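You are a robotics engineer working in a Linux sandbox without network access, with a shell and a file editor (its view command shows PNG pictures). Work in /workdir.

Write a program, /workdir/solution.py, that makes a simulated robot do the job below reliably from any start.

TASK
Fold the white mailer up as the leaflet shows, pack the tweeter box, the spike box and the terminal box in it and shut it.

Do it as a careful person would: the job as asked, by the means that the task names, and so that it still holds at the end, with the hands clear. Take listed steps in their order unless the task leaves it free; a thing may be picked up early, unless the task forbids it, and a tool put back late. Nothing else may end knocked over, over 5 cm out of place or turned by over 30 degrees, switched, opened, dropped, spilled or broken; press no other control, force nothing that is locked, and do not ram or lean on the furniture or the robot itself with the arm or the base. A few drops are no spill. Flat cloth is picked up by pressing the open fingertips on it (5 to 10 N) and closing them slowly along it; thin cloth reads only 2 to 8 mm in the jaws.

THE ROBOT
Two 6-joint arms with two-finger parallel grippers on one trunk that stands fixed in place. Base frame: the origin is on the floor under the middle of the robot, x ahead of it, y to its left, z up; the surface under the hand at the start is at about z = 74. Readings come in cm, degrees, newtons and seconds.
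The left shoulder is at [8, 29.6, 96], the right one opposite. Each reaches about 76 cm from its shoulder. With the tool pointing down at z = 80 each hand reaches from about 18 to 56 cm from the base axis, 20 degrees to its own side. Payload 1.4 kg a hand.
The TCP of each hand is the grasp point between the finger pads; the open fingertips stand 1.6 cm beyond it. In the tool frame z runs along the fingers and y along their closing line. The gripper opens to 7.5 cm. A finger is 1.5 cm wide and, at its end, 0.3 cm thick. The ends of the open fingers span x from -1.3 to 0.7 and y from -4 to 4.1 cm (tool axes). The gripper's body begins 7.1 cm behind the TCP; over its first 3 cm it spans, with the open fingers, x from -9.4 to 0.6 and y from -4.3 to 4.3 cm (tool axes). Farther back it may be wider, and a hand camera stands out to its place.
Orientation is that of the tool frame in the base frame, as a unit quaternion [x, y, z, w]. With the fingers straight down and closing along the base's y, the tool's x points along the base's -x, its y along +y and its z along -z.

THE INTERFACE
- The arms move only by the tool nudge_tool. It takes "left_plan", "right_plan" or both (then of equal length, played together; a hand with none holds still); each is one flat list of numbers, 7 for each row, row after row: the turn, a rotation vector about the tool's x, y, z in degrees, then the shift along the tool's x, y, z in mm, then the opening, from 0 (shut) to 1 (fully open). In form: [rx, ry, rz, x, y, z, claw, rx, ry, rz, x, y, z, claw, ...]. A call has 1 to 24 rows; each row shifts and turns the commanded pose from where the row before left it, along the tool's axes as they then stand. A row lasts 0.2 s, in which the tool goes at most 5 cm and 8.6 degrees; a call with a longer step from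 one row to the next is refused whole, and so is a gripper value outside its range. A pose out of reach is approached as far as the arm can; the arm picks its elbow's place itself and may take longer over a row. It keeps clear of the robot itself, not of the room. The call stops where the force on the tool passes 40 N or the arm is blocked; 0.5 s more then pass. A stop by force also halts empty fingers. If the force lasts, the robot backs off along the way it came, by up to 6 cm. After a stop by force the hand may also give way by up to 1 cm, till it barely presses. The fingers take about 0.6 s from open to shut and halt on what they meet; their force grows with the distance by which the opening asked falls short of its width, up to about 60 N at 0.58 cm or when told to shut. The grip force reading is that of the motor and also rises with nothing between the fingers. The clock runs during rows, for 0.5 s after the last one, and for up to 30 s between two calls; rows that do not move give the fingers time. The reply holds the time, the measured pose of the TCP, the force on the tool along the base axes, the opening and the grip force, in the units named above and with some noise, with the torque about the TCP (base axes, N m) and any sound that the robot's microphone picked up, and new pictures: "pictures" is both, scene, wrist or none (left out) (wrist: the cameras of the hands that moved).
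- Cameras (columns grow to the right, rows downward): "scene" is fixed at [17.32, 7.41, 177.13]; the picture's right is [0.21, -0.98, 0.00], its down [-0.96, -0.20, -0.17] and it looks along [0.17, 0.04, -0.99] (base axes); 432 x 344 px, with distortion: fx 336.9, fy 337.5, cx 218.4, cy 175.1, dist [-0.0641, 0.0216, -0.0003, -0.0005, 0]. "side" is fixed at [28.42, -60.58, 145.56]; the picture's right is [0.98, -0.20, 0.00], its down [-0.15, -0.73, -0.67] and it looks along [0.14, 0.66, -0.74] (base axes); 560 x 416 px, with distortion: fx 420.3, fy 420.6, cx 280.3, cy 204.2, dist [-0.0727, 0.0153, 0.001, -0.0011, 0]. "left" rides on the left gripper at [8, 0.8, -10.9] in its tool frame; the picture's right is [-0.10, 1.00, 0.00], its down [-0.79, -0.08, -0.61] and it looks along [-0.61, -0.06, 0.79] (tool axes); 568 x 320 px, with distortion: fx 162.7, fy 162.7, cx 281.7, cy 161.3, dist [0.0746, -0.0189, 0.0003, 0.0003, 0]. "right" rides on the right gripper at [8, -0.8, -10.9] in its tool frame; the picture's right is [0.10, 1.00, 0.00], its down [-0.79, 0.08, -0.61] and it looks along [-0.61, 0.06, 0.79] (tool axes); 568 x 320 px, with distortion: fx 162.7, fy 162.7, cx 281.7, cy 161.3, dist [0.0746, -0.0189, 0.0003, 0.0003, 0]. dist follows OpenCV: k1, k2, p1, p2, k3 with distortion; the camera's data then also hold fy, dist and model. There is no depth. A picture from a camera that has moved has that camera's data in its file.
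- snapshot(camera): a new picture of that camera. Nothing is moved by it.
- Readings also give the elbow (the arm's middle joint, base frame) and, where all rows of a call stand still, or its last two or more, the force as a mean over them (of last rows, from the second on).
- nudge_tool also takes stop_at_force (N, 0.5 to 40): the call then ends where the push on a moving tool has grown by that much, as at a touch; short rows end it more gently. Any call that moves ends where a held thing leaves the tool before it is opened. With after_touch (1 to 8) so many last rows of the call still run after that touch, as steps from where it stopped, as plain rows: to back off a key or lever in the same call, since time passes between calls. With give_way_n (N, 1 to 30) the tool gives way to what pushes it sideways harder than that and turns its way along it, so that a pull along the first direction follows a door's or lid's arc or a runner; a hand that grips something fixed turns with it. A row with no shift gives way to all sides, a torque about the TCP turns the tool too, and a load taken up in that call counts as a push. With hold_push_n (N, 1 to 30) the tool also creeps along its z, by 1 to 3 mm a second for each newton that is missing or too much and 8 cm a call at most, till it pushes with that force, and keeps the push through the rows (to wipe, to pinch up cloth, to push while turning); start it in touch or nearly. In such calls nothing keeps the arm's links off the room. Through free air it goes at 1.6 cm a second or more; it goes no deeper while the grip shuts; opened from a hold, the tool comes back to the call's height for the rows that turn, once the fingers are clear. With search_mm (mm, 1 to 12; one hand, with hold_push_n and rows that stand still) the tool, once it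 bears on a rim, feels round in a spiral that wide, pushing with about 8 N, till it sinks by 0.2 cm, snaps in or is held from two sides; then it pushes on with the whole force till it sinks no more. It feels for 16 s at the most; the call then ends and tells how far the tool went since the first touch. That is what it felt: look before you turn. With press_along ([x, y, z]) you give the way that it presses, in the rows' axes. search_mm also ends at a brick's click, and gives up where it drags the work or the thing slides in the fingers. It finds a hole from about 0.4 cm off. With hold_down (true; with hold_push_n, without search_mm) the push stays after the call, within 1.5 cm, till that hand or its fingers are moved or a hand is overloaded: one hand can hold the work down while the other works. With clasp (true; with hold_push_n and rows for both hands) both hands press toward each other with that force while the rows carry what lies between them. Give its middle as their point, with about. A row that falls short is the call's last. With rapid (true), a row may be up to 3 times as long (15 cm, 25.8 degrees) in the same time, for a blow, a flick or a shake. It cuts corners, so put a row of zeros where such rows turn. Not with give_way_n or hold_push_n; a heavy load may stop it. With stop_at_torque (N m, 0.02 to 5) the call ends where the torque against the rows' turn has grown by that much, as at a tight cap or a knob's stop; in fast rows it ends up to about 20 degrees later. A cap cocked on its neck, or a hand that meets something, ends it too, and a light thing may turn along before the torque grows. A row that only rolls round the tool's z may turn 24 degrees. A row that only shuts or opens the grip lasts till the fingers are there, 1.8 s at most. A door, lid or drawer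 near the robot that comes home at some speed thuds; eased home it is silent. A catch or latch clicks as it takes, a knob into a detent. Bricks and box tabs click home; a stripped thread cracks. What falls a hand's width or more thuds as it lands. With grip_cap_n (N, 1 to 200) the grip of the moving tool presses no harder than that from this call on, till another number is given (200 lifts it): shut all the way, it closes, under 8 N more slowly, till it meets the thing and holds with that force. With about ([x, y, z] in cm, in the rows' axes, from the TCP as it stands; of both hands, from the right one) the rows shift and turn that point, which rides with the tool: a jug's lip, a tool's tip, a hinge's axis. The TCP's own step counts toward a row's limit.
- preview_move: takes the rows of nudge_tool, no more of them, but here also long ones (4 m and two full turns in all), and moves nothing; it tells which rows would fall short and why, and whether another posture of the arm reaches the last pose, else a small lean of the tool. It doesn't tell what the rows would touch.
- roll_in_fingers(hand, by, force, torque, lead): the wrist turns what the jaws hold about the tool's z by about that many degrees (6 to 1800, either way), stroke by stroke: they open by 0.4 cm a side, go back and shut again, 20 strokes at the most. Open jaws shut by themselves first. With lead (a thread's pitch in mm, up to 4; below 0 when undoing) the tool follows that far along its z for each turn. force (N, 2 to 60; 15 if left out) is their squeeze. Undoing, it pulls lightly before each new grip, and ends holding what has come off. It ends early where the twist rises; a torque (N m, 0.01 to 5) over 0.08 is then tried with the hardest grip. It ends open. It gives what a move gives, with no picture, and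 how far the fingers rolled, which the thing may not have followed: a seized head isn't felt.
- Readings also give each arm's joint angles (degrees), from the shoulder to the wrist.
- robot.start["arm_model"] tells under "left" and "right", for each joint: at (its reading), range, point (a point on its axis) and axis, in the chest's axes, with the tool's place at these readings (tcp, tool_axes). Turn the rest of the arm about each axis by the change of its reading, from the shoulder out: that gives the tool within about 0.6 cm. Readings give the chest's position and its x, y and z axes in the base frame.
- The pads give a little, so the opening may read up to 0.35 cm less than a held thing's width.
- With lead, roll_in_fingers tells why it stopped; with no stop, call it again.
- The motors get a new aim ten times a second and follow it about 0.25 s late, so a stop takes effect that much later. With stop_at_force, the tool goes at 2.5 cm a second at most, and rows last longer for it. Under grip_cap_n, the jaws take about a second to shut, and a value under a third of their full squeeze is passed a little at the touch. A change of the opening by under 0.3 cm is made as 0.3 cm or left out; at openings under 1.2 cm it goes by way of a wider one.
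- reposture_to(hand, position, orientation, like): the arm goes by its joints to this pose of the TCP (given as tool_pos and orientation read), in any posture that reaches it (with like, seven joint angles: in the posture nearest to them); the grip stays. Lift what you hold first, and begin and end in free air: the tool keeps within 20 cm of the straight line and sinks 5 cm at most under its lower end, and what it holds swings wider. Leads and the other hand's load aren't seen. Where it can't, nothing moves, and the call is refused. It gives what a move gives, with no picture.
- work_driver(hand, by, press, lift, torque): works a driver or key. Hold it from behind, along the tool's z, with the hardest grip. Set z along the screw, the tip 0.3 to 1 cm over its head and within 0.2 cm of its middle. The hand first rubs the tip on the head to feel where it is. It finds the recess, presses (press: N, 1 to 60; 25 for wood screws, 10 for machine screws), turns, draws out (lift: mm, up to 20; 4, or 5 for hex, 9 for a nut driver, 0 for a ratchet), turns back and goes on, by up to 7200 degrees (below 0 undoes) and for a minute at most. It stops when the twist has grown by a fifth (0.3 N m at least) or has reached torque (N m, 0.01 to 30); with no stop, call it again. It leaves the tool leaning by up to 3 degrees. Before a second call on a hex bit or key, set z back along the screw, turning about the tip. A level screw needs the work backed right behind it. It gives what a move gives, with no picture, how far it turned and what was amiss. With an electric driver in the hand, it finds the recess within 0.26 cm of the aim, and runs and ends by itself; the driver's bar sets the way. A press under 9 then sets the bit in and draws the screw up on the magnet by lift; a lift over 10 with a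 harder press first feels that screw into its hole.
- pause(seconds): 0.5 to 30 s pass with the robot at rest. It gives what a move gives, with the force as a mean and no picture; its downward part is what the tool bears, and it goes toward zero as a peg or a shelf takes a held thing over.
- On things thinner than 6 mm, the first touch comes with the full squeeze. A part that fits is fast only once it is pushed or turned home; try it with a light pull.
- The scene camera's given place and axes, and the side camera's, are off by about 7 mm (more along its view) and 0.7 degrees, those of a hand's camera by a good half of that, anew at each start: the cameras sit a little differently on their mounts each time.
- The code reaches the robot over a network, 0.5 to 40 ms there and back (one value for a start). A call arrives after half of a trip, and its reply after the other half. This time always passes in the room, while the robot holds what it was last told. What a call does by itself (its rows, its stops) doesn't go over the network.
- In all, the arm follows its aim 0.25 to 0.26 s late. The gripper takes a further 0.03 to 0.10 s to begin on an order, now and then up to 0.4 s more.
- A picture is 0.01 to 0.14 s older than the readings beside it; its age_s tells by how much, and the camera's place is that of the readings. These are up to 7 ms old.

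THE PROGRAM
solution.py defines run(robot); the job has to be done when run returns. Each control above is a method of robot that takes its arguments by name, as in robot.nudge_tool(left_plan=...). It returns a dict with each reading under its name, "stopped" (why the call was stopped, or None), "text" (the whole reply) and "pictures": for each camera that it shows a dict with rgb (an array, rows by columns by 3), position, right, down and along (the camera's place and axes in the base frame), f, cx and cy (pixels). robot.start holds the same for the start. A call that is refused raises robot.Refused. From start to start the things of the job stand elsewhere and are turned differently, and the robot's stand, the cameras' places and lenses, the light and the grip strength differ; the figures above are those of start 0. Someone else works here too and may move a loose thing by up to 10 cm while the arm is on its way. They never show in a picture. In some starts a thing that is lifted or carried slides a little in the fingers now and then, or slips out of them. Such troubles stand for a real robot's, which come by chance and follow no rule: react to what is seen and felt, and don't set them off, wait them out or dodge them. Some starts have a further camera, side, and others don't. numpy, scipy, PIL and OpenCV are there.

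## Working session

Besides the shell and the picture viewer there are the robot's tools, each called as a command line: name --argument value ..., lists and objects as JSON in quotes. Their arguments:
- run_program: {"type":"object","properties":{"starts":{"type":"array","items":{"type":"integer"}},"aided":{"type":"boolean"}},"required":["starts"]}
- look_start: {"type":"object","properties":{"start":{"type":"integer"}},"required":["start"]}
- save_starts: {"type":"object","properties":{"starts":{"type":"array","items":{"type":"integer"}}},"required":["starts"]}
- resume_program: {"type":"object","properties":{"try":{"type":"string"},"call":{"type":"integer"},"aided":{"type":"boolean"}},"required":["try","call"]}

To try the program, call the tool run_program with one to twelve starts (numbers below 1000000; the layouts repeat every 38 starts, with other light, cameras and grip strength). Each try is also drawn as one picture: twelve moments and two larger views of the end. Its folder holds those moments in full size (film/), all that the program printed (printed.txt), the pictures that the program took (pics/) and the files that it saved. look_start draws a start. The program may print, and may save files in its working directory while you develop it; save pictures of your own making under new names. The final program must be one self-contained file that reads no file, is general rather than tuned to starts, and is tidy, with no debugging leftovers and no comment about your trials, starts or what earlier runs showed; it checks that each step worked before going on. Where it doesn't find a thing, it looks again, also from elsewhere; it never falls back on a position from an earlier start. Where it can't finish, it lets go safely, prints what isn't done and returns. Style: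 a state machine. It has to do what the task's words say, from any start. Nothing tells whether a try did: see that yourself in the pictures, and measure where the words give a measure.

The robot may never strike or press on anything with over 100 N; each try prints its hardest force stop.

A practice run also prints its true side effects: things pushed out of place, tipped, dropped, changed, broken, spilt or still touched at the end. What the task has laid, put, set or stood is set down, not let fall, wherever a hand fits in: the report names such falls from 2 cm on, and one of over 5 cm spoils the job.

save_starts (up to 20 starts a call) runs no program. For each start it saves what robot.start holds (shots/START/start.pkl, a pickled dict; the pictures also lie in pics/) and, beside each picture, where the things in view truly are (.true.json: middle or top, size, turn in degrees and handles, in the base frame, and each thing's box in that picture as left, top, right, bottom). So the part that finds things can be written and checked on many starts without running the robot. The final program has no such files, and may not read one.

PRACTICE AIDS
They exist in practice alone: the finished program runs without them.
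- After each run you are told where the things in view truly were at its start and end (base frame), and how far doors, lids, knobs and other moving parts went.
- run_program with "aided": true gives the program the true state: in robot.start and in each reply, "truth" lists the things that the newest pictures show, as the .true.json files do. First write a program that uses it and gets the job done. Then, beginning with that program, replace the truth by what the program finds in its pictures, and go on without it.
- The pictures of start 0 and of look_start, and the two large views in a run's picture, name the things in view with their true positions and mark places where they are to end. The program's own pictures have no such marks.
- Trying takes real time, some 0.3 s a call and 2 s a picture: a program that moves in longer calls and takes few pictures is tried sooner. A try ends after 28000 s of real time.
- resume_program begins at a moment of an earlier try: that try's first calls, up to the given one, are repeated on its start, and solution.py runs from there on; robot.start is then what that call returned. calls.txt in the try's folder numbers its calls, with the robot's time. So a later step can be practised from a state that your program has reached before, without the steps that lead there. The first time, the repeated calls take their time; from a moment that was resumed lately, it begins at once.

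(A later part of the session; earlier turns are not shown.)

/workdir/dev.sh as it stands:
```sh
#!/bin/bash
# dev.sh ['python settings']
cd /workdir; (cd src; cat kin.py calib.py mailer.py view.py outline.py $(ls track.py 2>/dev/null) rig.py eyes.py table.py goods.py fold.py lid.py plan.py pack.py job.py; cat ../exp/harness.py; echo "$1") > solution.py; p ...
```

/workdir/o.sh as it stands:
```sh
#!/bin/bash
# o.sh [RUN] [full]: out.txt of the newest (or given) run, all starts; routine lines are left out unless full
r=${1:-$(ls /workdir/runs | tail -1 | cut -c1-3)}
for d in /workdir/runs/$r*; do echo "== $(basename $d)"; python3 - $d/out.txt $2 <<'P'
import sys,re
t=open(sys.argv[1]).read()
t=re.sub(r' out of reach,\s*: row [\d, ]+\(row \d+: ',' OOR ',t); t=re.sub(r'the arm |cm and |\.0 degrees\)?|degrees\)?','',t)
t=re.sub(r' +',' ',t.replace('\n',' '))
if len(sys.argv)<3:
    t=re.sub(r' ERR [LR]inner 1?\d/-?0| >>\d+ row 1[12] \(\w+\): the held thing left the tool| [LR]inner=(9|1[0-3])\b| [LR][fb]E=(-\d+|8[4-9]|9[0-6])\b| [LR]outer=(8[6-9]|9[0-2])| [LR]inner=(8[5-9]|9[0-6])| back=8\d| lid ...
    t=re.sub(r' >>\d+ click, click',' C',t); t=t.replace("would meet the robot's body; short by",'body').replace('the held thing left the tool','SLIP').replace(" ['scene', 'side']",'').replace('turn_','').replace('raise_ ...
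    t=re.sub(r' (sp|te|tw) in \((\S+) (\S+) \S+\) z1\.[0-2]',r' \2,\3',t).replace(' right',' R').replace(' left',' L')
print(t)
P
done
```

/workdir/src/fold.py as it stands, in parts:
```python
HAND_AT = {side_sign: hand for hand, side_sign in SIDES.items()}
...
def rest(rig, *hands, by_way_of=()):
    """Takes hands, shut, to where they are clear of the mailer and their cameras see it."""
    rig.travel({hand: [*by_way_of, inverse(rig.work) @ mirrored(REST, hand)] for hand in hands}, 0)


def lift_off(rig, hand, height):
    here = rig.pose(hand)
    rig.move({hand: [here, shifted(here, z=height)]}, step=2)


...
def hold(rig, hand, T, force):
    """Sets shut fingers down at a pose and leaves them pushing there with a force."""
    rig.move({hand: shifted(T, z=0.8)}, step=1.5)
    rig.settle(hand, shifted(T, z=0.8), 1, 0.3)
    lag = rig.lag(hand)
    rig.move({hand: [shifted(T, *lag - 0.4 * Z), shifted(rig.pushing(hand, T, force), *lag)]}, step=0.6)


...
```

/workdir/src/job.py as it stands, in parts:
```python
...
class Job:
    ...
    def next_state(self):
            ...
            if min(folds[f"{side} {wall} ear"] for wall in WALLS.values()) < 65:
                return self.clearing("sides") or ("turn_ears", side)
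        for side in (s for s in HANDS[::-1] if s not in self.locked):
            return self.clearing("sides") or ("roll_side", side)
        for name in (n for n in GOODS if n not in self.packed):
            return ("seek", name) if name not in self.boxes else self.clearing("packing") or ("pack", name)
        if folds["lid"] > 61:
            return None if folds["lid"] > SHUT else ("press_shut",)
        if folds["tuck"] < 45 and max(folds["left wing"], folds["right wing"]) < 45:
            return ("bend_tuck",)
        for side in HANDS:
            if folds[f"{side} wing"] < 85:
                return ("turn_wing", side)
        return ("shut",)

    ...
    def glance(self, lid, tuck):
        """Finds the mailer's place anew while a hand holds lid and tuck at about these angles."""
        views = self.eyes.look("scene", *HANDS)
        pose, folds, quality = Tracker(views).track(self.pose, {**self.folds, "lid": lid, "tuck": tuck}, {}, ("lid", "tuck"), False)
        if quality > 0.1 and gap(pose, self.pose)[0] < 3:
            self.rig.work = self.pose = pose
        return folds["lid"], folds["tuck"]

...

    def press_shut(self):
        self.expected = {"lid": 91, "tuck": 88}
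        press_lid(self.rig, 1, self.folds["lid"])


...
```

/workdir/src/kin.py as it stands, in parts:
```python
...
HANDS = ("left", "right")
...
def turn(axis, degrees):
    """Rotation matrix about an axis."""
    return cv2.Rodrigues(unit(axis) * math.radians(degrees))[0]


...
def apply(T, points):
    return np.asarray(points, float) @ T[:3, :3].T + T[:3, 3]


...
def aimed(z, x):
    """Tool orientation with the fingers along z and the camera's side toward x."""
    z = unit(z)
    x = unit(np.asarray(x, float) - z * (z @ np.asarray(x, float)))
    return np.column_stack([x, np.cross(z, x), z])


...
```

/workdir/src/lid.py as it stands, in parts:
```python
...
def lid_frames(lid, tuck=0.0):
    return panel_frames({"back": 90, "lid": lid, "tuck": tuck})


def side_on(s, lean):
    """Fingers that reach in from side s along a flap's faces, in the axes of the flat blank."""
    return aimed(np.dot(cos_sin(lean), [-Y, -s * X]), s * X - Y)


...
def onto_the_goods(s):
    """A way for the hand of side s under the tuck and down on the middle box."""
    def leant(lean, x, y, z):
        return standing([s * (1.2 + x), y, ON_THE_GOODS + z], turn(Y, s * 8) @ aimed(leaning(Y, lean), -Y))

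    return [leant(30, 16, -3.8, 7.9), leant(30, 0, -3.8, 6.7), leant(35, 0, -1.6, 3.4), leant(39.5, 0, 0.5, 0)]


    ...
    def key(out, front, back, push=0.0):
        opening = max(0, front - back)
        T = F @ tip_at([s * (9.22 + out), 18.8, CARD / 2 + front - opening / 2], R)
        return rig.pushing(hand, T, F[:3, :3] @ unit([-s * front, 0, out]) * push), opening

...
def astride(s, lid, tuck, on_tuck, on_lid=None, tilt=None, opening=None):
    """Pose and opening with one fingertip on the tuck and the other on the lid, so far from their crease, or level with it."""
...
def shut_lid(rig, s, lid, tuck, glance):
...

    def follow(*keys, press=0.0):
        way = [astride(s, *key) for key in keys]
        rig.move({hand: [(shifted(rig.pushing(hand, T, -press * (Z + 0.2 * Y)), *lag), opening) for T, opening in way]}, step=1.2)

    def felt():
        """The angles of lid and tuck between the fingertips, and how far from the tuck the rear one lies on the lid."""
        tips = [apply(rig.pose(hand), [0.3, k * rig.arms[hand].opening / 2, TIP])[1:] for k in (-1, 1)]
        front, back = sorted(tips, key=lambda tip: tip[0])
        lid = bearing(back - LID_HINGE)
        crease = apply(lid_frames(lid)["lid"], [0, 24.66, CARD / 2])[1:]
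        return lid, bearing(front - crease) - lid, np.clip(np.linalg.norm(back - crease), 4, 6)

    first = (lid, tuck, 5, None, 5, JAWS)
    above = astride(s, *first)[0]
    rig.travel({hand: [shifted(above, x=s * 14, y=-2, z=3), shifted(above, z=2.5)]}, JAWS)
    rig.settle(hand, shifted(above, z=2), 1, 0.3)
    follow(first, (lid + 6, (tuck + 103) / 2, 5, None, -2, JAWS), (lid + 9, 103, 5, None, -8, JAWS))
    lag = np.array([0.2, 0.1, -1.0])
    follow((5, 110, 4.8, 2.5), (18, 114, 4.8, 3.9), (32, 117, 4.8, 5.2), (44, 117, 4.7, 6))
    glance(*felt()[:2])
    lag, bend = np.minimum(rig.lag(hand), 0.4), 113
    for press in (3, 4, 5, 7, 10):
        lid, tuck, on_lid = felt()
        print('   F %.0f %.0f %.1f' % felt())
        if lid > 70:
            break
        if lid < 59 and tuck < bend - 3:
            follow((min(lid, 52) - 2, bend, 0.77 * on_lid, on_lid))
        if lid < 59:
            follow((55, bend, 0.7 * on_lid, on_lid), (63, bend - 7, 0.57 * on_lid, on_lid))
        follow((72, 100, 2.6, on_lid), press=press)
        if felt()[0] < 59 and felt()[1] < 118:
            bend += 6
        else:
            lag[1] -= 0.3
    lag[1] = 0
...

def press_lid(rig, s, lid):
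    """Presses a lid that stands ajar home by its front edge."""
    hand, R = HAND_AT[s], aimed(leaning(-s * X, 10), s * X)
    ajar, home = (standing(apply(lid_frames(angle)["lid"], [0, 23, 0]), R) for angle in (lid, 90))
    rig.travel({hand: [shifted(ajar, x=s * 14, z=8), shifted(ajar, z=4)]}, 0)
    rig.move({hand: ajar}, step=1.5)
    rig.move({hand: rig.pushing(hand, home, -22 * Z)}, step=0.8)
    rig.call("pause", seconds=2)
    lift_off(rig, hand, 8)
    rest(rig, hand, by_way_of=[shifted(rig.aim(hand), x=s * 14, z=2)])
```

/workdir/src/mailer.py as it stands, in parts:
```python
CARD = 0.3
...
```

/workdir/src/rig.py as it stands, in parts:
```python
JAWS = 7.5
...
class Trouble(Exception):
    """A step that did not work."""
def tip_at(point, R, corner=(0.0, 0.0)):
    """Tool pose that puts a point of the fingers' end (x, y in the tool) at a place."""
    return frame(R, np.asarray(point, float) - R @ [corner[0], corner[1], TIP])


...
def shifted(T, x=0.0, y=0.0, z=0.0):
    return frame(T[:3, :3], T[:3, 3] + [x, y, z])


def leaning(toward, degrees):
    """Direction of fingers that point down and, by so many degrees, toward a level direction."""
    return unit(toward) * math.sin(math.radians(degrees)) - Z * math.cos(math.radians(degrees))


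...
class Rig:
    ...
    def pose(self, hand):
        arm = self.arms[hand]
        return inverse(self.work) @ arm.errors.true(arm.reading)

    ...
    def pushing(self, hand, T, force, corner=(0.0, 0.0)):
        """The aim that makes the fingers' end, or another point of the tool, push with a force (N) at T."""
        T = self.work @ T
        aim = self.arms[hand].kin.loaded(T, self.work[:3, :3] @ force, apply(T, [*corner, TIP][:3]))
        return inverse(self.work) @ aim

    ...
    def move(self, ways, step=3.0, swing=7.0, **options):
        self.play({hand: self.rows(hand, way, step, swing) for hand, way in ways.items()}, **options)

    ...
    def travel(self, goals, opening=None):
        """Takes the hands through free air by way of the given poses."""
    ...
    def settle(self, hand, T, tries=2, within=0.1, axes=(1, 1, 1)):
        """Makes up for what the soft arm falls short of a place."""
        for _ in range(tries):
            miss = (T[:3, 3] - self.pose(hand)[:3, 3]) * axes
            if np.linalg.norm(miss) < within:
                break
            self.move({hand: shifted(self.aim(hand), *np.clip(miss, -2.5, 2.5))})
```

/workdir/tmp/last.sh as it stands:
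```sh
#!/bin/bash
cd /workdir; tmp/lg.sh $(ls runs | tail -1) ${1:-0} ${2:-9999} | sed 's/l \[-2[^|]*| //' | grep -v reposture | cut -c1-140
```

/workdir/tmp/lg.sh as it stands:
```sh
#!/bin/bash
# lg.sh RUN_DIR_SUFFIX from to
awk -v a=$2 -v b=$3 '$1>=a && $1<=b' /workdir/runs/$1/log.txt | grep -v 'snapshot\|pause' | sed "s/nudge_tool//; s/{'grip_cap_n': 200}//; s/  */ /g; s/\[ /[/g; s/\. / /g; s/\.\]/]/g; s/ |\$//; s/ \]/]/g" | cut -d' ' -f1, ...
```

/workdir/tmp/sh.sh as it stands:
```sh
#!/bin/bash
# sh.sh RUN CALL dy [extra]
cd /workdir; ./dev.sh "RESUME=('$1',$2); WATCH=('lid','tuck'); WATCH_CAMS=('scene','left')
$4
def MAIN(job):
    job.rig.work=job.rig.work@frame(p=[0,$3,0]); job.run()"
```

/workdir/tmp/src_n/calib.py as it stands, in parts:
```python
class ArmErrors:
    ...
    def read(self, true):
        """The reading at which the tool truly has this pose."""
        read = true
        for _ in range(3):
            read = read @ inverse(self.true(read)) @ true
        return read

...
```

```bash
cd /workdir; tmp/last.sh | tail -n +3 | head -9; ./o.sh
```

```text
587 r [0.9 5.8 18.7] z [-20 1] aim [1.2 4.8 17.5] F [-0 3 6] g 7.5 | lid=-13 tuck=52 M(0.2 1.2 -1)
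590 r [0.3 2.2 13.2] z [-18 10] aim [1.4 -0.6 10.5] F [0 1 6] g 6.0 | lid=15 tuck=54 M(0.2 1.2 -1)
597 r [0.1 0.6 12.4] z [-18 20] aim [1.6 -5 7.6] F [1 1 13] g 5.5 | lid=18 tuck=63 M(0.1 -0.3 -1)
600 r [0 -0.1 11.8] z [-18 25] aim [2.3 -6.6 5.3] F [3 1 16] g 5.6 | lid=24 tuck=62 M(0.0 -0.3 -1)
603 r [0 0.4 12.4] z [-18 21] aim [1.6 -5.3 7.6] F [2 3 13] g 5.5 | lid=18 tuck=64 M(0.0 -0.5 -1)
606 r [-0 -0.5 11.7] z [-18 26] aim [2.6 -7.4 4.9] F [5 -1 18] g 5.6 | lid=25 tuck=62 M(-0.0 -0.6 -2)
609 r [-0 -0.4 12.5] z [-19 20] aim [1.6 -5.7 7.7] F [2 3 12] g 5.5 | lid=18 tuck=64 M(-0.0 -1.4 -0)
612 r [-0.3 -1.2 11.6] z [-18 26] aim [2.8 -8.2 4.5] F [4 -2 19] g 5.5 | lid=24 tuck=63 M(-0.3 -1.5 -1)
615 r [-0.1 -1.1 12.5] z [-19 19] aim [1.6 -6.1 7.9] F [2 1 13] g 5.5 | lid=16 tuck=64 M(-0.1 -2.3 0)
== 116_start64
#580 shut G 18,48:-3.7/15,54:-3.2 F 18 127 5.0 F 34 129 5.0 F 37 127 4.9 F 42 121 4.4 F 50 113 4.0 NOT SEEN False NOT SEEN True NOT SEEN False NOT SEEN True NOT SEEN False NOT SEEN True NOT SEEN False NOT SEEN True GIVE UP the mailer is not to be seen lying on the table t=1058 real 448 
```

```bash
cd /workdir; python3 - <<'P'
t=open('src/lid.py').read()
a=t.index('    first = (lid, tuck, 5'); b=t.index('    glance(*felt')
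t=t[:a]+'''    astraddle = [(lid, tuck, 4.6, None, 5, JAWS), (lid + 6, (tuck + 103) / 2, 4.9, None, -2, JAWS), (lid + 9, 103, 5, None, -8, JAWS)]
    forward = [(5, 110, 4.8, 2.5), (18, 114, 4.8, 3.9), (32, 117, 4.8, 5.2), (44, 117, 4.7, 6)]
    behind = shifted(astride(s, *astraddle[0])[0], y=1.5, z=0.7)
    rig.travel({hand: [shifted(behind, x=s * 14, y=-3, z=3), shifted(behind, z=2.5)]}, JAWS)
    rig.settle(hand, behind, 1, 0.3)
    follow(*astraddle)
    lag = np.array([0.2, 0.1, -1.0])
    follow(*forward)
    if np.linalg.norm(rig.lag(hand)) > 2.8:
        follow(*(astraddle + forward)[::-1])
        lift_off(rig, hand, 6)
        raise Trouble("the fingers have missed the tuck")
'''+t[b:]
open('src/lid.py','w').write(t)
P
sed -n 1,60p src/fold.py; tmp/sh.sh 104_start64 580 -1.1
```

```text
HAND_AT = {side_sign: hand for hand, side_sign in SIDES.items()}
PALM = (0.3, 0.0, -7.1)
REST = frame(aimed(leaning(X, 10), -X), [35, 29, 95])


def cos_sin(degrees):
    return math.cos(math.radians(degrees)), math.sin(math.radians(degrees))


def rest(rig, *hands, by_way_of=()):
    """Takes hands, shut, to where they are clear of the mailer and their cameras see it."""
    rig.travel({hand: [*by_way_of, inverse(rig.work) @ mirrored(REST, hand)] for hand in hands}, 0)


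def lift_off(rig, hand, height):
    here = rig.pose(hand)
    rig.move({hand: [here, shifted(here, z=height)]}, step=2)


def let_go(rig, hand):
    """Stops pushing, opens, draws the fingers back and lifts them."""
    here = rig.pose(hand)
    back = shifted(here, *-7 * here[:3, 2])
    up = shifted(back, z=np.clip(REST[2, 3] - back[2, 3], 0, 10))
    rig.move({hand: [here, *[rig.arms[hand].opening + 2.5] * 4, back, up]}, step=2, grip_cap_n=200)


def hold(rig, hand, T, force):
    """Sets shut fingers down at a pose and leaves them pushing there with a force."""
    rig.move({hand: shifted(T, z=0.8)}, step=1.5)
    rig.settle(hand, shifted(T, z=0.8), 1, 0.3)
    lag = rig.lag(hand)
    rig.move({hand: [shifted(T, *lag - 0.4 * Z), shifted(rig.pushing(hand, T, force), *lag)]}, step=0.6)


def hold_base(rig, hand, x, y, R, force, by_way_of=(), z=CARD):
    T = standing([x, y, z], R)
    rig.travel({hand: [*by_way_of, shifted(T, z=4)]}, 0)
    hold(rig, hand, T, force)


class Crease:
    """A fold line through a point, and the flap that turns up about it."""

    def __init__(self, x, y, out, length):
        self.point, self.out, self.length = np.array([x, y, CARD / 2]), out, length

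    def along(self, angle):
        return np.dot(cos_sin(angle), [self.out, Z])

    def ahead(self, angle):
        return self.along(angle + 90)

    def at(self, angle, radius, off):
        return self.point + self.along(angle) * radius + self.ahead(angle) * off


def pry(rig, hand, crease, camera_side, press, lift, top, give, tilt=7.0, opening=JAWS):
```

resume_program --try "104_start64" --call 580 --aided true

```text
start 64: the program ran to its end; ended at 1026 s after 132 calls; force stops 0; side effects: none; picture: runs/117_start64/film.png
truly, at the start (base frame, cm): white mailer middle [27.1, 9.8, 74.1], turned -94.0 degrees; tweeter box middle [24.7, 43.1, 74.9], turned -5.0 degrees; white mailer inside top [27.5, 9.8, 74.3], turned -94.0 degrees; spike box middle [33.2, -30.6, 74.8], turned -93.0 degrees; terminal box middle [35.9, -16.9, 74.8], turned 94.0 degrees; white mailer right outer wall middle [26.2, -4.2, 74.1], turned to -0.0 degrees (shut 90.0, open 0.0); white mailer right wall top middle [25.9, -8.1, 74.1], turned to 0.0 degrees (shut 90.0, open 0.0); white mailer right inner wall middle [25.7, -12.0, 74.1], turned to 0.0 degrees (shut 90.0, open 0.0); white mailer right back ear middle [35.7, -3.4, 74.1], turned to 0.0 degrees (shut 90.0, open 0.0); white mailer right front ear middle [16.9, -2.2, 74.1], turned to -0.0 degrees (shut 90.0, open 0.0); white mailer back wall middle [36.6, 9.2, 74.1], turned to -0.0 degrees (shut 90.0, open 0.0); white mailer left outer wall middle [28.0, 23.8, 74.1], turned to -0.0 degrees (shut 90.0, open 0.0); white mailer right lid wing middle [45.2, -3.3, 74.1], turned to 0.0 degrees (shut 90.0, open 0.0); white mailer front wall middle [17.6, 10.4, 74.1], turned to -0.0 degrees (shut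 90.0, open 0.0); white mailer left wall top middle [28.2, 27.8, 74.1], turned to 0.0 degrees (shut 90.0, open 0.0); white mailer left back ear middle [37.3, 21.8, 74.1], turned to 0.0 degrees (shut 90.0, open 0.0)
truly, at the end (base frame, cm): white mailer middle [44.7, 1.0, 74.1], turned -79.0 degrees; tweeter box middle [44.7, 1.2, 75.2], turned -80.0 degrees; spike box middle [43.4, 7.0, 75.1], turned -168.0 degrees; terminal box middle [45.8, -4.6, 75.1], turned 11.0 degrees; white mailer left wall top middle [42.7, 10.9, 81.5], turned to 77.8 degrees (shut 90.0, open 0.0); white mailer left lid wing middle [42.4, 9.9, 82.4], turned to 91.3 degrees (shut 90.0, open 0.0); white mailer right lid wing middle [45.9, -7.9, 82.4], turned to 93.2 degrees (shut 90.0, open 0.0); white mailer right wall top middle [46.6, -8.8, 81.5], turned to 77.0 degrees (shut 90.0, open 0.0); white mailer left outer wall middle [42.7, 11.2, 77.8], turned to 89.7 degrees (shut 90.0, open 0.0); white mailer right outer wall middle [46.7, -9.1, 77.8], turned to 89.8 degrees (shut 90.0, open 0.0); white mailer right inner wall middle [46.5, -8.4, 78.0], turned to 102.3 degrees (shut 90.0, open 0.0); white mailer tuck flap middle [37.8, -0.3, 87.4], turned to 42.1 degrees (shut 90.0, open 0.0); red plug middle [43.8, -50.6, 74.7], turned -90.0 degrees; red lead middle [31.4, -53.0, 74.3]; white mailer lid middle [45.7, 1.2, 84.7], turned to 54.9 degrees (shut 90.0, open 0.0); white mailer front wall middle [38.9, -0.1, 77.8], turned to 91.0 degrees (shut 90.0, open 0.0)
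truly, parts that move: white mailer right outer wall turns from 90 (shut) to 0 (open) degrees: -0 at the start, -0 to 89.8 on the way, 89.8 at the end; white mailer right wall top turns from 90 (shut) to 0 (open) degrees: 0 at the start, 0 to 78.6 on the way, 77 at the end; white mailer right inner wall turns from 90 (shut) to 0 (open) degrees: 0 at the start, 0 to 102.3 on the way, 102.3 at the end; white mailer right back ear turns from 90 (shut) to 0 (open) degrees: 0 at the start, 0 to 0 on the way, 0 at the end; white mailer right front ear turns from 90 (shut) to 0 (open) degrees: -0 at the start, -0 to -0 on the way, -0 at the end; white mailer back wall turns from 90 (shut) to 0 (open) degrees: -0 at the start, -0 to 91.1 on the way, 91 at the end; white mailer left outer wall turns from 90 (shut) to 0 (open) degrees: -0 at the start, -0 to 89.7 on the way, 89.7 at the end; white mailer right lid wing turns from 90 (shut) to 0 (open) degrees: 0 at the start, 0 to 93.5 on the way, 93.2 at the end
GIVE UP shut failed again and again
```

```bash
cd /workdir; tmp/last.sh | head -12; ./o.sh
```

```text
581 r [1.2 10.3 26.1] z [-21 13] aim [1.3 10.2 26] F [2 -3 -2] g 7.5 | lid=-10 tuck=51 M(0.2 1.2 -1)
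584 r [1.2 10.2 23.2] z [-20 12] aim [1.1 10.3 23.5] F [-3 5 1] g 7.5 | lid=-10 tuck=52 M(0.2 1.2 -1)
587 r [1.3 4.3 18] z [-19 -3] aim [1.2 4.8 17.5] F [1 -2 1] g 7.5 | lid=11 tuck=86 M(0.2 1.2 -1)
590 r [1.2 -1.3 11.5] z [-15 1] aim [1.4 -0.6 10.5] F [-1 -0 4] g 6.0 | lid=55 tuck=86 M(0.2 1.2 -1)
597 r [1.2 -1.9 11.1] z [-15 5] aim [1.4 -1.2 10.7] F [0 -1 2] g 5.0 | lid=58 tuck=96 M(0.1 0.7 -1)
600 r [1.1 -2.2 10.5] z [-16 7] aim [1.4 -2.1 9.4] F [0 -1 6] g 4.8 | lid=62 tuck=98 M(0.1 0.7 -1)
603 r [1.1 -3.2 7.8] z [-15 12] aim [2.1 -3.8 6.9] F [-2 0 1] g 5.2 | lid=84 tuck=66 M(0.1 0.7 -1)
606 r [1.3 -3.6 8.7] z [-15 -10] aim [1.8 -3.6 7.8] F [1 -3 3] g 7.5 | lid=86 tuck=51 M(0.1 1.2 0)
609 r [1.1 -3.7 8.6] z [-15 -11] aim [1.8 -4.3 6.6] F [-0 2 10] g 7.5 | lid=87 tuck=45 M(0.1 1.2 0)
612 r [1.1 -3.9 8.3] z [-15 -11] aim [3.3 -6.5 3.6] F [-1 -0 20] g 7.5 | lid=87 tuck=40 M(0.1 1.2 0)
616 r [1.4 -4.1 18.2] z [-14 -11] aim [1.1 -3.9 18.2] F [1 -3 -1] g 7.5 | lid=54 tuck=42 M(0.1 1.1 0)
619 r [29.2 -5.1 19.5] z [0 10] aim [29.2 -4.9 19.4] F [1 1 0] g 0.0 | lid=54 tuck=42 M(0.1 1.1 0)
== 117_start64
#580 shut G 57,86:-7.8/55,86:-7.8 F 55 91 4.7 F 84 93 4.8 lid=55 tuck=42 Lwing=111 moved (-0.0 1.1 0) ERR Lwing 111/91 #626 shut G 53,119:-4.3/74,50:-10.7 F 53 121 6.0 F 79 93 6.0 moved (-0.0 2.0 4) ERR Lwing 114/91 #669 shut G 62,36:-10.8/75,49:-10.7 F 52 123 6.0 F 80 86 5.7 Rwing=91 moved (0.3 1.8 5) ERR Lwing 114/91 GIVE UP shut failed again and again t=1026 real 154 
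```

```bash
cd /workdir; python3 - <<'P'
t=open('src/lid.py').read()
t=t.replace("(32, 117, 4.8, 5.2), (44, 117, 4.7, 6)]","(30, 117, 4.8, 5.1), (41, 117, 4.7, 5.9)]")
t=t.replace('''    def follow(*keys, press=0.0):
        way = [astride(s, *key) for key in keys]
        rig.move({hand: [(shifted(rig.pushing(hand, T, -press * (Z + 0.2 * Y)), *lag), opening) for T, opening in way]}, step=1.2)
''','''    def follow(*keys, press=0.0):
        way = [astride(s, *key) for key in keys]
        rig.move({hand: [(shifted(rig.pushing(hand, T, -press * (Z + 0.2 * Y)), *lag), opening) for T, opening in way]}, step=1.2)
''')
t=t.replace("follow((min(lid, 52) - 2, bend, 0.77 * on_lid, on_lid))","follow((min(lid, 50) - 2, bend, 0.77 * on_lid, on_lid), press=-1)")
t=t.replace('''def press_lid(''','''def reopen_lid(rig, s, lid, tuck):
    """Lifts a half-shut lid by its tuck and, once the other hand holds the tray down, bends it back to stand upright again."""
    hand, holder = HAND_AT[s], HAND_AT[-s]

    def grip(lid_angle, back=0.0):
        return lid_frames(lid_angle, tuck)["tuck"] @ tip_at([s * (4.5 + back), 28, CARD / 2], side_on(s, 80))

    rig.travel({hand: [shifted(grip(lid, 16), z=6), grip(lid, 8)]}, 4)
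    rig.move({hand: grip(lid)}, step=2)
    rig.settle(hand, grip(lid), 2, 0.3)
    rig.move({hand: [0] * 2}, grip_cap_n=200)
    rig.move({hand: [grip(a) for a in np.linspace(lid, min(lid, 15), 5)]}, step=1.5)
    *way, held = onto_the_goods(-s)
    rig.travel({holder: way}, 0)
    hold(rig, holder, held, -15 * Z)
    rig.move({hand: [grip(a) for a in (0, -15, -30, -45, -30, -15)] + [3, 3, grip(-15, 10)]}, step=1.5)
    rig.move({holder: [rig.pose(holder)] + [shifted(T, z=0.6) for T in way[::-1]]}, step=2.5)
    rest(rig, *HANDS)


def press_lid(''')
open('src/lid.py','w').write(t)
t=open('src/job.py').read()
t=t.replace('''        if folds["tuck"] < 45 and max(''','''        if folds["lid"] > 15:
            return ("reopen",)
        if folds["tuck"] < 45 and max(''')
t=t.replace('''    def press_shut(self):''','''    def reopen(self):
        self.expected = {"lid": -12}
        reopen_lid(self.rig, 1, self.folds["lid"], self.folds["tuck"])

    def press_shut(self):''')
open('src/job.py','w').write(t)
P
tmp/sh.sh 117_start64 626 0
```

```text
(no output)
```

resume_program --try "117_start64" --call 626 --aided true

```text
start 64: the program ran to its end; ended at 1040 s after 108 calls; force stops 0; side effects: none; picture: runs/118_start64/film.png
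truly, at the start (base frame, cm): white mailer middle [27.1, 9.8, 74.1], turned -94.0 degrees; tweeter box middle [24.7, 43.1, 74.9], turned -5.0 degrees; white mailer inside top [27.5, 9.8, 74.3], turned -94.0 degrees; spike box middle [33.2, -30.6, 74.8], turned -93.0 degrees; terminal box middle [35.9, -16.9, 74.8], turned 94.0 degrees; white mailer right outer wall middle [26.2, -4.2, 74.1], turned to -0.0 degrees (shut 90.0, open 0.0); white mailer right wall top middle [25.9, -8.1, 74.1], turned to 0.0 degrees (shut 90.0, open 0.0); white mailer right inner wall middle [25.7, -12.0, 74.1], turned to 0.0 degrees (shut 90.0, open 0.0); white mailer right back ear middle [35.7, -3.4, 74.1], turned to 0.0 degrees (shut 90.0, open 0.0); white mailer right front ear middle [16.9, -2.2, 74.1], turned to -0.0 degrees (shut 90.0, open 0.0); white mailer back wall middle [36.6, 9.2, 74.1], turned to -0.0 degrees (shut 90.0, open 0.0); white mailer left outer wall middle [28.0, 23.8, 74.1], turned to -0.0 degrees (shut 90.0, open 0.0); white mailer right lid wing middle [45.2, -3.3, 74.1], turned to 0.0 degrees (shut 90.0, open 0.0); white mailer front wall middle [17.6, 10.4, 74.1], turned to -0.0 degrees (shut 90.0, open 0.0); white mailer left wall top middle [28.2, 27.8, 74.1], turned to 0.0 degrees (shut 90.0, open 0.0); white mailer left back ear middle [37.3, 21.8, 74.1], turned to 0.0 degrees (shut 90.0, open 0.0)
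truly, at the end (base frame, cm): white mailer middle [40.9, 1.0, 74.1], turned -88.0 degrees; tweeter box middle [41.2, 1.1, 75.2], turned -89.0 degrees; white mailer inside top [41.3, 1.0, 74.3], turned -88.0 degrees; spike box middle [40.7, 6.8, 75.1], turned -178.0 degrees; terminal box middle [41.3, -4.7, 75.1], turned 2.0 degrees; white mailer left wall top middle [40.6, 11.0, 81.5], turned to 79.0 degrees (shut 90.0, open 0.0); white mailer left lid wing middle [40.1, 10.1, 82.5], turned to 91.4 degrees (shut 90.0, open 0.0); white mailer right wall top middle [41.2, -9.1, 81.5], turned to 78.1 degrees (shut 90.0, open 0.0); white mailer right lid wing middle [40.7, -8.1, 82.5], turned to 93.3 degrees (shut 90.0, open 0.0); white mailer left outer wall middle [40.6, 11.3, 77.8], turned to 89.7 degrees (shut 90.0, open 0.0); white mailer right outer wall middle [41.2, -9.4, 77.8], turned to 89.7 degrees (shut 90.0, open 0.0); white mailer right inner wall middle [41.2, -8.7, 78.0], turned to 101.2 degrees (shut 90.0, open 0.0); white mailer tuck flap middle [34.0, 0.7, 87.6], turned to 42.1 degrees (shut 90.0, open 0.0); red plug middle [43.8, -50.6, 74.7], turned -90.0 degrees; white mailer lid middle [42.0, 1.0, 84.7], turned to 54.1 degrees (shut 90.0, open 0.0); red lead middle [31.4, -53.0, 74.3]
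truly, parts that move: white mailer right outer wall turns from 90 (shut) to 0 (open) degrees: -0 at the start, -0 to 89.7 on the way, 89.7 at the end; white mailer right wall top turns from 90 (shut) to 0 (open) degrees: 0 at the start, 0 to 78.6 on the way, 78.1 at the end; white mailer right inner wall turns from 90 (shut) to 0 (open) degrees: 0 at the start, 0 to 101.2 on the way, 101.2 at the end; white mailer right back ear turns from 90 (shut) to 0 (open) degrees: 0 at the start, 0 to 0 on the way, 0 at the end; white mailer right front ear turns from 90 (shut) to 0 (open) degrees: -0 at the start, -0 to -0 on the way, -0 at the end; white mailer back wall turns from 90 (shut) to 0 (open) degrees: -0 at the start, -0 to 91.1 on the way, 91 at the end; white mailer left outer wall turns from 90 (shut) to 0 (open) degrees: -0 at the start, -0 to 89.7 on the way, 89.7 at the end; white mailer right lid wing turns from 90 (shut) to 0 (open) degrees: 0 at the start, 0 to 93.5 on the way, 93.3 at the end
GIVE UP reopen failed again and again
```

```bash
cd /workdir; tmp/last.sh | head -32; ./o.sh
```

```text
627 r [17.9 -11.3 19.6] z [-67 -9] aim [17.9 -11 19.8] F [-0 0 0] g 4.0 | lid=54 tuck=42
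630 r [15.9 -14.2 17.8] z [-78 8] aim [16 -14 17.8] F [1 1 -2] g 4.0 | lid=54 tuck=42
633 r [14.8 -15.7 15.2] z [-77 8] aim [14 -10.1 13.9] F [-0 -1 -0] g 4.0 | lid=54 tuck=42
636 r [14.8 -15.7 15.2] z [-77 8] aim [12.5 -7.2 13.5] F [-1 0 0] g 4.0 | lid=54 tuck=42
639 r [14.8 -15.7 15.2] z [-77 8] aim [12.5 -7.2 13.5] F [0 -1 0] g 4.0 | lid=54 tuck=42
642 r [14.8 -15.7 15.2] z [-77 8] aim [12.5 -7.2 13.5] F [0 -1 -0] g 4.0 | lid=54 tuck=42
645 r [14.8 -15.7 15.2] z [-77 8] aim [12.5 -7.2 13.5] F [-0 -0 -0] g 4.0 | lid=54 tuck=42
648 r [14.8 -15.7 15.2] z [-77 8] aim [12.5 -7.2 13.5] F [1 0 0] g 4.0 | lid=54 tuck=42
651 r [24.6 -21.7 94.8] z [8 74] aim [24.6 -21.6 94.7] F [0 -1 -1] g 6.5 | lid=54 tuck=42 M(40.9 0.2 -89)
654 l [35.3 29.2 93.3] z [10 -0] aim [35.3 29 93.4] F [-1 0 -1] g 0.0 | r [35.1 -29 93.5] z [10 -0] aim [35.3 -29 93.4] F [0 -0 -1] g 0.0 | 
663 r [17.9 -11.5 19.6] z [-64 -10] aim [17.9 -11.4 19.7] F [-0 0 -0] g 4.0 | lid=54 tuck=42
666 r [16.2 -13.6 18.4] z [-78 8] aim [16.2 -13.4 18.3] F [0 -1 0] g 4.0 | lid=54 tuck=42
669 r [14.7 -15.6 15.5] z [-77 8] aim [14.2 -10.8 14.1] F [-1 -0 -0] g 4.0 | lid=54 tuck=42
672 r [14.7 -15.6 15.5] z [-77 8] aim [12.5 -7.2 13.6] F [0 -0 0] g 4.0 | lid=54 tuck=42
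675 r [14.7 -15.6 15.5] z [-77 8] aim [12.5 -7.2 13.6] F [-1 -0 1] g 4.0 | lid=54 tuck=42
678 r [14.7 -15.6 15.5] z [-77 8] aim [12.5 -7.2 13.6] F [-1 1 -1] g 4.0 | lid=54 tuck=42
681 r [14.7 -15.6 15.5] z [-77 8] aim [12.5 -7.2 13.6] F [0 -1 -1] g 4.0 | lid=54 tuck=42
684 r [14.7 -15.6 15.5] z [-77 8] aim [12.5 -7.2 13.6] F [-1 -0 0] g 4.0 | lid=54 tuck=42
687 r [24.9 -21.4 94.8] z [9 74] aim [24.7 -21.5 94.7] F [0 0 0] g 6.5 | lid=54 tuck=42 M(40.9 0.2 -89)
690 l [35.3 29.2 93.3] z [10 -0] aim [35.3 29 93.4] F [-0 0 -1] g 0.0 | r [35 -29.2 93.4] z [10 -0] aim [35.3 -29 93.4] F [0 0 1] g 0.0 | li
699 r [17.8 -11.5 19.6] z [-64 -10] aim [17.9 -11.4 19.7] F [-1 -1 1] g 4.0 | lid=54 tuck=42
702 r [16.3 -13.5 18.2] z [-77 9] aim [16.2 -13.4 18.2] F [-0 1 -1] g 4.0 | lid=54 tuck=42
705 r [14.7 -15.4 15.3] z [-77 8] aim [14.2 -10.8 14.1] F [1 1 -1] g 4.0 | lid=54 tuck=42
708 r [14.7 -15.3 15.4] z [-76 9] aim [12.5 -7.3 13.5] F [1 0 -0] g 4.0 | lid=54 tuck=42
711 r [14.7 -15.3 15.4] z [-76 9] aim [12.5 -7.3 13.5] F [1 1 -0] g 4.0 | lid=54 tuck=42
714 r [14.7 -15.3 15.4] z [-76 9] aim [12.5 -7.3 13.5] F [1 1 -2] g 4.0 | lid=54 tuck=42
717 r [14.7 -15.3 15.4] z [-76 9] aim [12.5 -7.3 13.5] F [1 0 -0] g 4.0 | lid=54 tuck=42
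720 r [14.7 -15.3 15.4] z [-76 9] aim [12.5 -7.3 13.5] F [1 1 -2] g 4.0 | lid=54 tuck=42
723 r [25 -21.7 94.7] z [8 74] aim [25.1 -21.5 94.7] F [0 -1 -0] g 6.5 | lid=54 tuck=42 M(40.9 0.2 -89)
726 l [35.3 29.2 93.3] z [10 -0] aim [35.3 29 93.4] F [0 0 -0] g 0.0 | r [35.1 -28.9 93.4] z [10 -0] aim [35.3 -29 93.4] F [-0 -0 -1] g 0.0 
== 118_start64
#626 reopen >>633 R OOR body 0.2 4 >>636 R OOR body 0.5 6 >>639 R OOR body 0.3 6 >>642 R OOR body 0.5 8 >>645 R OOR body 0.4 8 >>648 R OOR body 0.5 8 reopen: the way is out of reach ERR Lwing 110/91 #662 reopen >>669 R OOR body 0.3 7 >>672 R OOR body 0.5 7 >>675 R OOR body 0.5 7 >>678 R OOR body 0.4 7 >>681 R OOR body 0.5 7 >>684 R OOR body 0.6 8 reopen: the way is out of reach ERR Lwing 111/91 #698 reopen >>705 R OOR body 0.3 7 >>708 R OOR body 0.4 8 >>711 R OOR body 0.4 7 >>714 R OOR body 0.3 7 >>717 R OOR body 0.4 7 >>720 R OOR body 0.6 8 reopen: the way is out of reach Rwing=100 ERR Lwing 111/91 GIVE UP reopen failed again and again t=1040 real 99 
```

```bash
cd /workdir; python3 - <<'P'
t=open('src/lid.py').read()
a=t.index('def reopen_lid'); b=t.index('def press_lid')
t=t[:a]+'''def reopen_lid(rig, s, lid, tuck):
    """Lifts a half-shut lid from under its tuck and, once the other hand holds the tray down, bends it back to stand upright again."""
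    hand, holder, R = HAND_AT[s], HAND_AT[-s], aimed(leaning(-s * X, 55), s * X)

    def under(lid_angle, off, x=6.0):
        return tip_at(apply(lid_frames(lid_angle, tuck)["tuck"], [s * x, 27.8, off]), R)

    rig.travel({hand: [shifted(under(lid, 3.6, 18), z=6), under(lid, 3.6, 13)]}, 0)
    rig.move({hand: [under(lid, 3.6)] + [under(a, 2.5) for a in np.linspace(lid, min(lid, 12), 5)]}, step=1.5)
    *way, held = onto_the_goods(-s)
    rig.travel({holder: way}, 0)
    hold(rig, holder, held, -15 * Z)
    rig.move({hand: [under(-3, 2.2), under(-18, 1.8), under(-33, 1.2), under(-47, 0.7), under(-30, 1.5), under(-8, 3), under(-8, 3, 16)]}, step=1.5)
    rig.move({holder: [rig.pose(holder)] + [shifted(T, z=0.6) for T in way[::-1]]}, step=2.5)
    rest(rig, *HANDS)


'''+t[b:]
open('src/lid.py','w').write(t)
P
tmp/sh.sh 117_start64 626 0 "WATCH_CAMS=('scene',)"
```

```text
(no output)
```

resume_program --try "117_start64" --call 626 --aided true

```text
start 64: the program ran to its end; ended at 1066 s after 94 calls; force stops 0; side effects: none; picture: runs/119_start64/film.png
truly, at the start (base frame, cm): white mailer middle [27.1, 9.8, 74.1], turned -94.0 degrees; tweeter box middle [24.7, 43.1, 74.9], turned -5.0 degrees; white mailer inside top [27.5, 9.8, 74.3], turned -94.0 degrees; spike box middle [33.2, -30.6, 74.8], turned -93.0 degrees; terminal box middle [35.9, -16.9, 74.8], turned 94.0 degrees; white mailer right outer wall middle [26.2, -4.2, 74.1], turned to -0.0 degrees (shut 90.0, open 0.0); white mailer right wall top middle [25.9, -8.1, 74.1], turned to 0.0 degrees (shut 90.0, open 0.0); white mailer right inner wall middle [25.7, -12.0, 74.1], turned to 0.0 degrees (shut 90.0, open 0.0); white mailer right back ear middle [35.7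, -3.4, 74.1], turned to 0.0 degrees (shut 90.0, open 0.0); white mailer right front ear middle [16.9, -2.2, 74.1], turned to -0.0 degrees (shut 90.0, open 0.0); white mailer back wall middle [36.6, 9.2, 74.1], turned to -0.0 degrees (shut 90.0, open 0.0); white mailer left outer wall middle [28.0, 23.8, 74.1], turned to -0.0 degrees (shut 90.0, open 0.0); white mailer right lid wing middle [45.2, -3.3, 74.1], turned to 0.0 degrees (shut 90.0, open 0.0); white mailer front wall middle [17.6, 10.4, 74.1], turned to -0.0 degrees (shut 90.0, open 0.0); white mailer left wall top middle [28.2, 27.8, 74.1], turned to 0.0 degrees (shut 90.0, open 0.0); white mailer left back ear middle [37.3, 21.8, 74.1], turned to 0.0 degrees (shut 90.0, open 0.0)
truly, at the end (base frame, cm): white mailer middle [55.5, -12.7, 74.1], turned -160.0 degrees; terminal box middle [53.2, -13.4, 75.1], turned -70.0 degrees; white mailer right lid wing middle [47.2, -16.3, 84.8], turned to 93.0 degrees (shut 90.0, open 0.0); white mailer right wall top middle [46.1, -16.1, 81.5], turned to 77.7 degrees (shut 90.0, open 0.0); white mailer right outer wall middle [45.8, -16.2, 77.8], turned to 89.7 degrees (shut 90.0, open 0.0); white mailer right inner wall middle [46.4, -16.0, 78.0], turned to 101.6 degrees (shut 90.0, open 0.0); white mailer right front ear middle [45.0, -13.1, 77.6], turned to 89.6 degrees (shut 90.0, open 0.0); white mailer lid middle [56.5, -15.4, 86.3], turned to 33.4 degrees (shut 90.0, open 0.0); white mailer tuck flap middle [54.3, -9.4, 91.8], turned to 44.3 degrees (shut 90.0, open 0.0); white mailer back wall middle [57.5, -18.3, 77.8], turned to 89.7 degrees (shut 90.0, open 0.0); red plug middle [43.8, -50.6, 74.7], turned -90.0 degrees; red lead middle [31.4, -53.0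, 74.3]; white mailer front wall middle [53.5, -7.2, 77.8], turned to 90.7 degrees (shut 90.0, open 0.0); red plug middle [43.8, -55.4, 74.7], turned -90.0 degrees; white mailer left lid wing middle [64.3, -10.1, 84.8], turned to 90.5 degrees (shut 90.0, open 0.0); white mailer left wall top middle [64.9, -9.4, 81.5], turned to 76.1 degrees (shut 90.0, open 0.0)
truly, parts that move: white mailer right outer wall turns from 90 (shut) to 0 (open) degrees: -0 at the start, -0 to 89.7 on the way, 89.7 at the end; white mailer right wall top turns from 90 (shut) to 0 (open) degrees: 0 at the start, 0 to 78.1 on the way, 77.7 at the end; white mailer right inner wall turns from 90 (shut) to 0 (open) degrees: 0 at the start, 0 to 101.6 on the way, 101.6 at the end; white mailer right back ear turns from 90 (shut) to 0 (open) degrees: 0 at the start, 0 to 0 on the way, 0 at the end; white mailer right front ear turns from 90 (shut) to 0 (open) degrees: -0 at the start, -0 to 89.6 on the way, 89.6 at the end; white mailer back wall turns from 90 (shut) to 0 (open) degrees: -0 at the start, -0 to 91 on the way, 89.7 at the end; white mailer left outer wall turns from 90 (shut) to 0 (open) degrees: -0 at the start, -0 to 89.8 on the way, 89.8 at the end; white mailer right lid wing turns from 90 (shut) to 0 (open) degrees: 0 at the start, 0 to 93.7 on the way, 93 at the end
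GIVE UP reopen failed again and again
```

```bash
cd /workdir; tmp/last.sh | head -26; ./o.sh
```

```text
627 r [12.7 -6.2 10] z [-55 0] aim [13 -6.2 10.1] F [0 0 1] g 0.0 | lid=54 tuck=42
629 r [6.3 -0.8 18] z [-54 -0] aim [6 -0.4 18.6] F [-0 -1 -2] g 0.0 | lid=26 tuck=44 M(-2.1 0.6 -4)
631 l [-7.7 -2.5 3.6] z [-7 30] aim [-1 -1.1 5.9] F [-11 -1 1] g 0.0 | lid=57 tuck=39 M(5.7 7.8 2) up2.0
633 l [-7.3 -0.8 0.4] z [-6 34] aim [-1 1 3.3] F [-10 -3 1] g 0.0 | lid=69 tuck=39 M(7.3 9.1 -2) up3.9
635 l [-7.4 -0.9 0.5] z [-7 32] aim [1.5 2.6 5.8] F [-15 -3 -2] g 0.0 | lid=69 tuck=40 M(7.5 9.1 -2) up4.0
637 l [-7.5 -0.9 0.5] z [-8 32] aim [1.5 2.6 5.8] F [-14 -3 -2] g 0.0 | lid=69 tuck=40 M(7.5 9.1 -2) up4.0
639 l [-7.1 -0.7 0.4] z [-6 33] aim [-4.7 -3.6 -2] F [-14 -1 -4] g 0.0 | lid=68 tuck=41 M(7.6 9.2 -2) up4.0
641 l [-7.1 -0.7 0.4] z [-6 33] aim [-6.3 -5.5 -3.7] F [-15 -1 -4] g 0.0 | lid=68 tuck=41 M(7.6 9.1 -2) up4.0
643 l [-7.1 -0.6 0.4] z [-6 33] aim [-6.3 -5.5 -3.7] F [-14 -0 -4] g 0.0 | lid=68 tuck=41 M(7.6 9.1 -2) up4.0
645 l [-7.1 -0.6 0.4] z [-6 33] aim [-6.3 -5.5 -3.7] F [-14 -0 -3] g 0.0 | lid=68 tuck=41 M(7.7 9.1 -2) up4.0
647 l [-7 -0.6 0.4] z [-6 33] aim [-6.3 -5.5 -3.7] F [-14 -0 -4] g 0.0 | lid=68 tuck=41 M(7.7 9.1 -2) up4.0
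649 l [-7 -0.6 0.4] z [-6 33] aim [-6.3 -5.5 -3.7] F [-13 -1 -4] g 0.0 | lid=68 tuck=42 M(7.7 9.1 -2) up4.0
651 r [42.1 -16.5 94.5] z [6 43] aim [42.1 -15.4 95.5] F [-0 -2 -2] g 2.5 | lid=49 tuck=53 M(46.8 -15.6 -100) up4.4
653 l [37.4 1 93.8] z [41 -8] aim [37.5 0.8 92.6] F [-1 4 -4] g 2.5 | lid=13 tuck=36 M(38.2 -6.0 -79) up1.3
655 l [36.8 26.4 93.2] z [13 -6] aim [35.3 29 93.4] F [-0 0 -1] g 0.0 | r [35 -29 93.3] z [10 0] aim [35.3 -29 93.4] F [0 1 1] g 0.0 | lid=3
663 r [13.4 -4.4 14.4] z [-55 0] aim [13 -4.4 14.6] F [-1 0 -0] g 0.0 | lid=34 tuck=42 M(0.1 -0.2 3)
665 r [6.2 -0.8 18.2] z [-55 -0] aim [6 -0.4 18.7] F [0 -2 -2] g 0.0 | lid=17 tuck=42 M(-2.0 -0.1 -1)
667 l [-7.9 -1 4.2] z [-6 33] aim [-1 -1.1 5.9] F [-13 -1 0] g 0.0 | lid=52 tuck=43 M(7.1 7.9 -3) up2.8
669 l [-7.4 0.1 0.3] z [-5 35] aim [-1 1 3.3] F [-10 0 0] g 0.0 | lid=63 tuck=46 M(9.5 8.4 -8) up5.5
671 l [-7.5 0.1 0.4] z [-7 34] aim [1.5 1.7 5.8] F [-10 1 -4] g 0.0 | lid=63 tuck=46 M(9.8 8.3 -9) up5.8
673 l [-7.5 0.1 0.4] z [-7 34] aim [1.5 1.7 5.8] F [-10 1 -5] g 0.0 | lid=63 tuck=47 M(9.8 8.3 -9) up5.8
675 l [2.2 -1.9 0.9] z [12 35] aim [-5.6 -2.9 -2.7] F [-1 -1 0] g 0.0 | lid=29 tuck=44 M(8.5 9.0 -72)
677 l [1.8 -2.3 0.2] z [12 35] aim [-7 -4.1 -4.2] F [-2 -1 4] g 0.0 | lid=29 tuck=44 M(8.5 9.0 -72)
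679 r [10.3 3.1 20] z [-55 -0] aim [10.3 3.4 19.9] F [-1 -2 -0] g 0.0 | lid=33 tuck=44 M(8.0 13.4 -77)
681 r [16 3.1 20] z [-55 0] aim [16 3.4 19.9] F [-1 -0 -0] g 0.0 | lid=33 tuck=44 M(8.0 13.4 -77)
683 l [-11.9 -2.3 11.6] z [20 34] aim [-16.9 -3.3 10.9] F [2 2 0] g 0.0 | lid=33 tuck=44 M(8.0 13.4 -77)
== 119_start64
#626 reopen >>635 L OOR would meet the other arm; short by 0.5 0 >>637 L OOR would meet the other arm; short by 1.9 0 >>639 L OOR would meet the other arm; short by 0.4 1 >>641 L OOR would meet the other arm; short by 0.5 1 >>643 L OOR would meet the other arm; short by 0.5 1 >>645 L OOR would meet the other arm; short by 0.6 1 >>647 L OOR would meet the other arm; short by 0.5 1 >>649 L OOR would meet the other arm; short by 0.6 1 reopen: the way is out of reach lid=33 Lwing=106 Rwing=86 moved (7.3 -1.8 4) POSE ERR (-0.1 0.2 -3) ERR Lwing 106/91 #662 reopen >>671 L OOR would meet the other arm; short by 1.0 0 >>673 L OOR would meet the other arm; short by 3.3 5 NOT SEEN False Lwing=93 Rwing=93 moved to (53.4 -13.4 -162) #692 reopen >>697 L OOR joint 4 at its end ; short by 0.4 0 >>699 L OOR joint 4 at its end ; short by 3.4 5 >>701 L OOR joint 4 at its end ; short by 3.5 5 >>703 L OOR joint 4 at its end ; short by 3.3 4 >>705 L OOR joint 4 at its end ; short by 4.4 6 >>707 L OOR joint 4 at its end ; short by 3.9 5 reopen: the way is out of reach moved (-1.8 0.9 1) GIVE UP reopen failed again and again t=1066 real 164 
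```

```bash
cd /workdir; python3 - <<'P'
t=open('src/lid.py').read()
a=t.index('def reopen_lid'); b=t.index('def press_lid')
t=t[:a]+'''def reopen_lid(rig, s, lid, tuck):
    """Reaches under the tuck of a half-shut lid from the front and bends the lid back up."""
    hand, R = HAND_AT[s], turn(Y, s * 8) @ aimed(leaning(Y, 45), -Y)

    def under(lid_angle, off, x=0.0):
        return tip_at(apply(lid_frames(lid_angle, tuck)["tuck"], [s * x, 28.3, off]), R)

    rig.travel({hand: [shifted(under(lid, 4.6, 17), z=6), under(lid, 4.6, 14)]}, 0)
    rig.move({hand: under(lid, 4.6)}, step=2)
    rig.move({hand: [under(a, np.interp(a, (0, 54), (0.6, 3.4))) for a in np.linspace(lid, -25, 8)]}, step=1.5)
    rig.move({hand: [under(0, 2), under(15, 4), under(15, 4, 14)]}, step=1.5)
    rest(rig, hand)


'''+t[b:]
t=t.replace('''    behind = shifted(astride''','''    forward = [key for key in forward if key[0] > lid + 12]
    behind = shifted(astride''')
open('src/lid.py','w').write(t)
t=open('src/job.py').read()
t=t.replace('if folds["lid"] > 15:','if folds["lid"] > 24:').replace('self.expected = {"lid": -12}','self.expected = {"lid": 10}')
open('src/job.py','w').write(t)
P
tmp/sh.sh 117_start64 626 0 "WATCH_CAMS=('scene',); DevJob.TRIES=2"
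```

```text
(no output)
```

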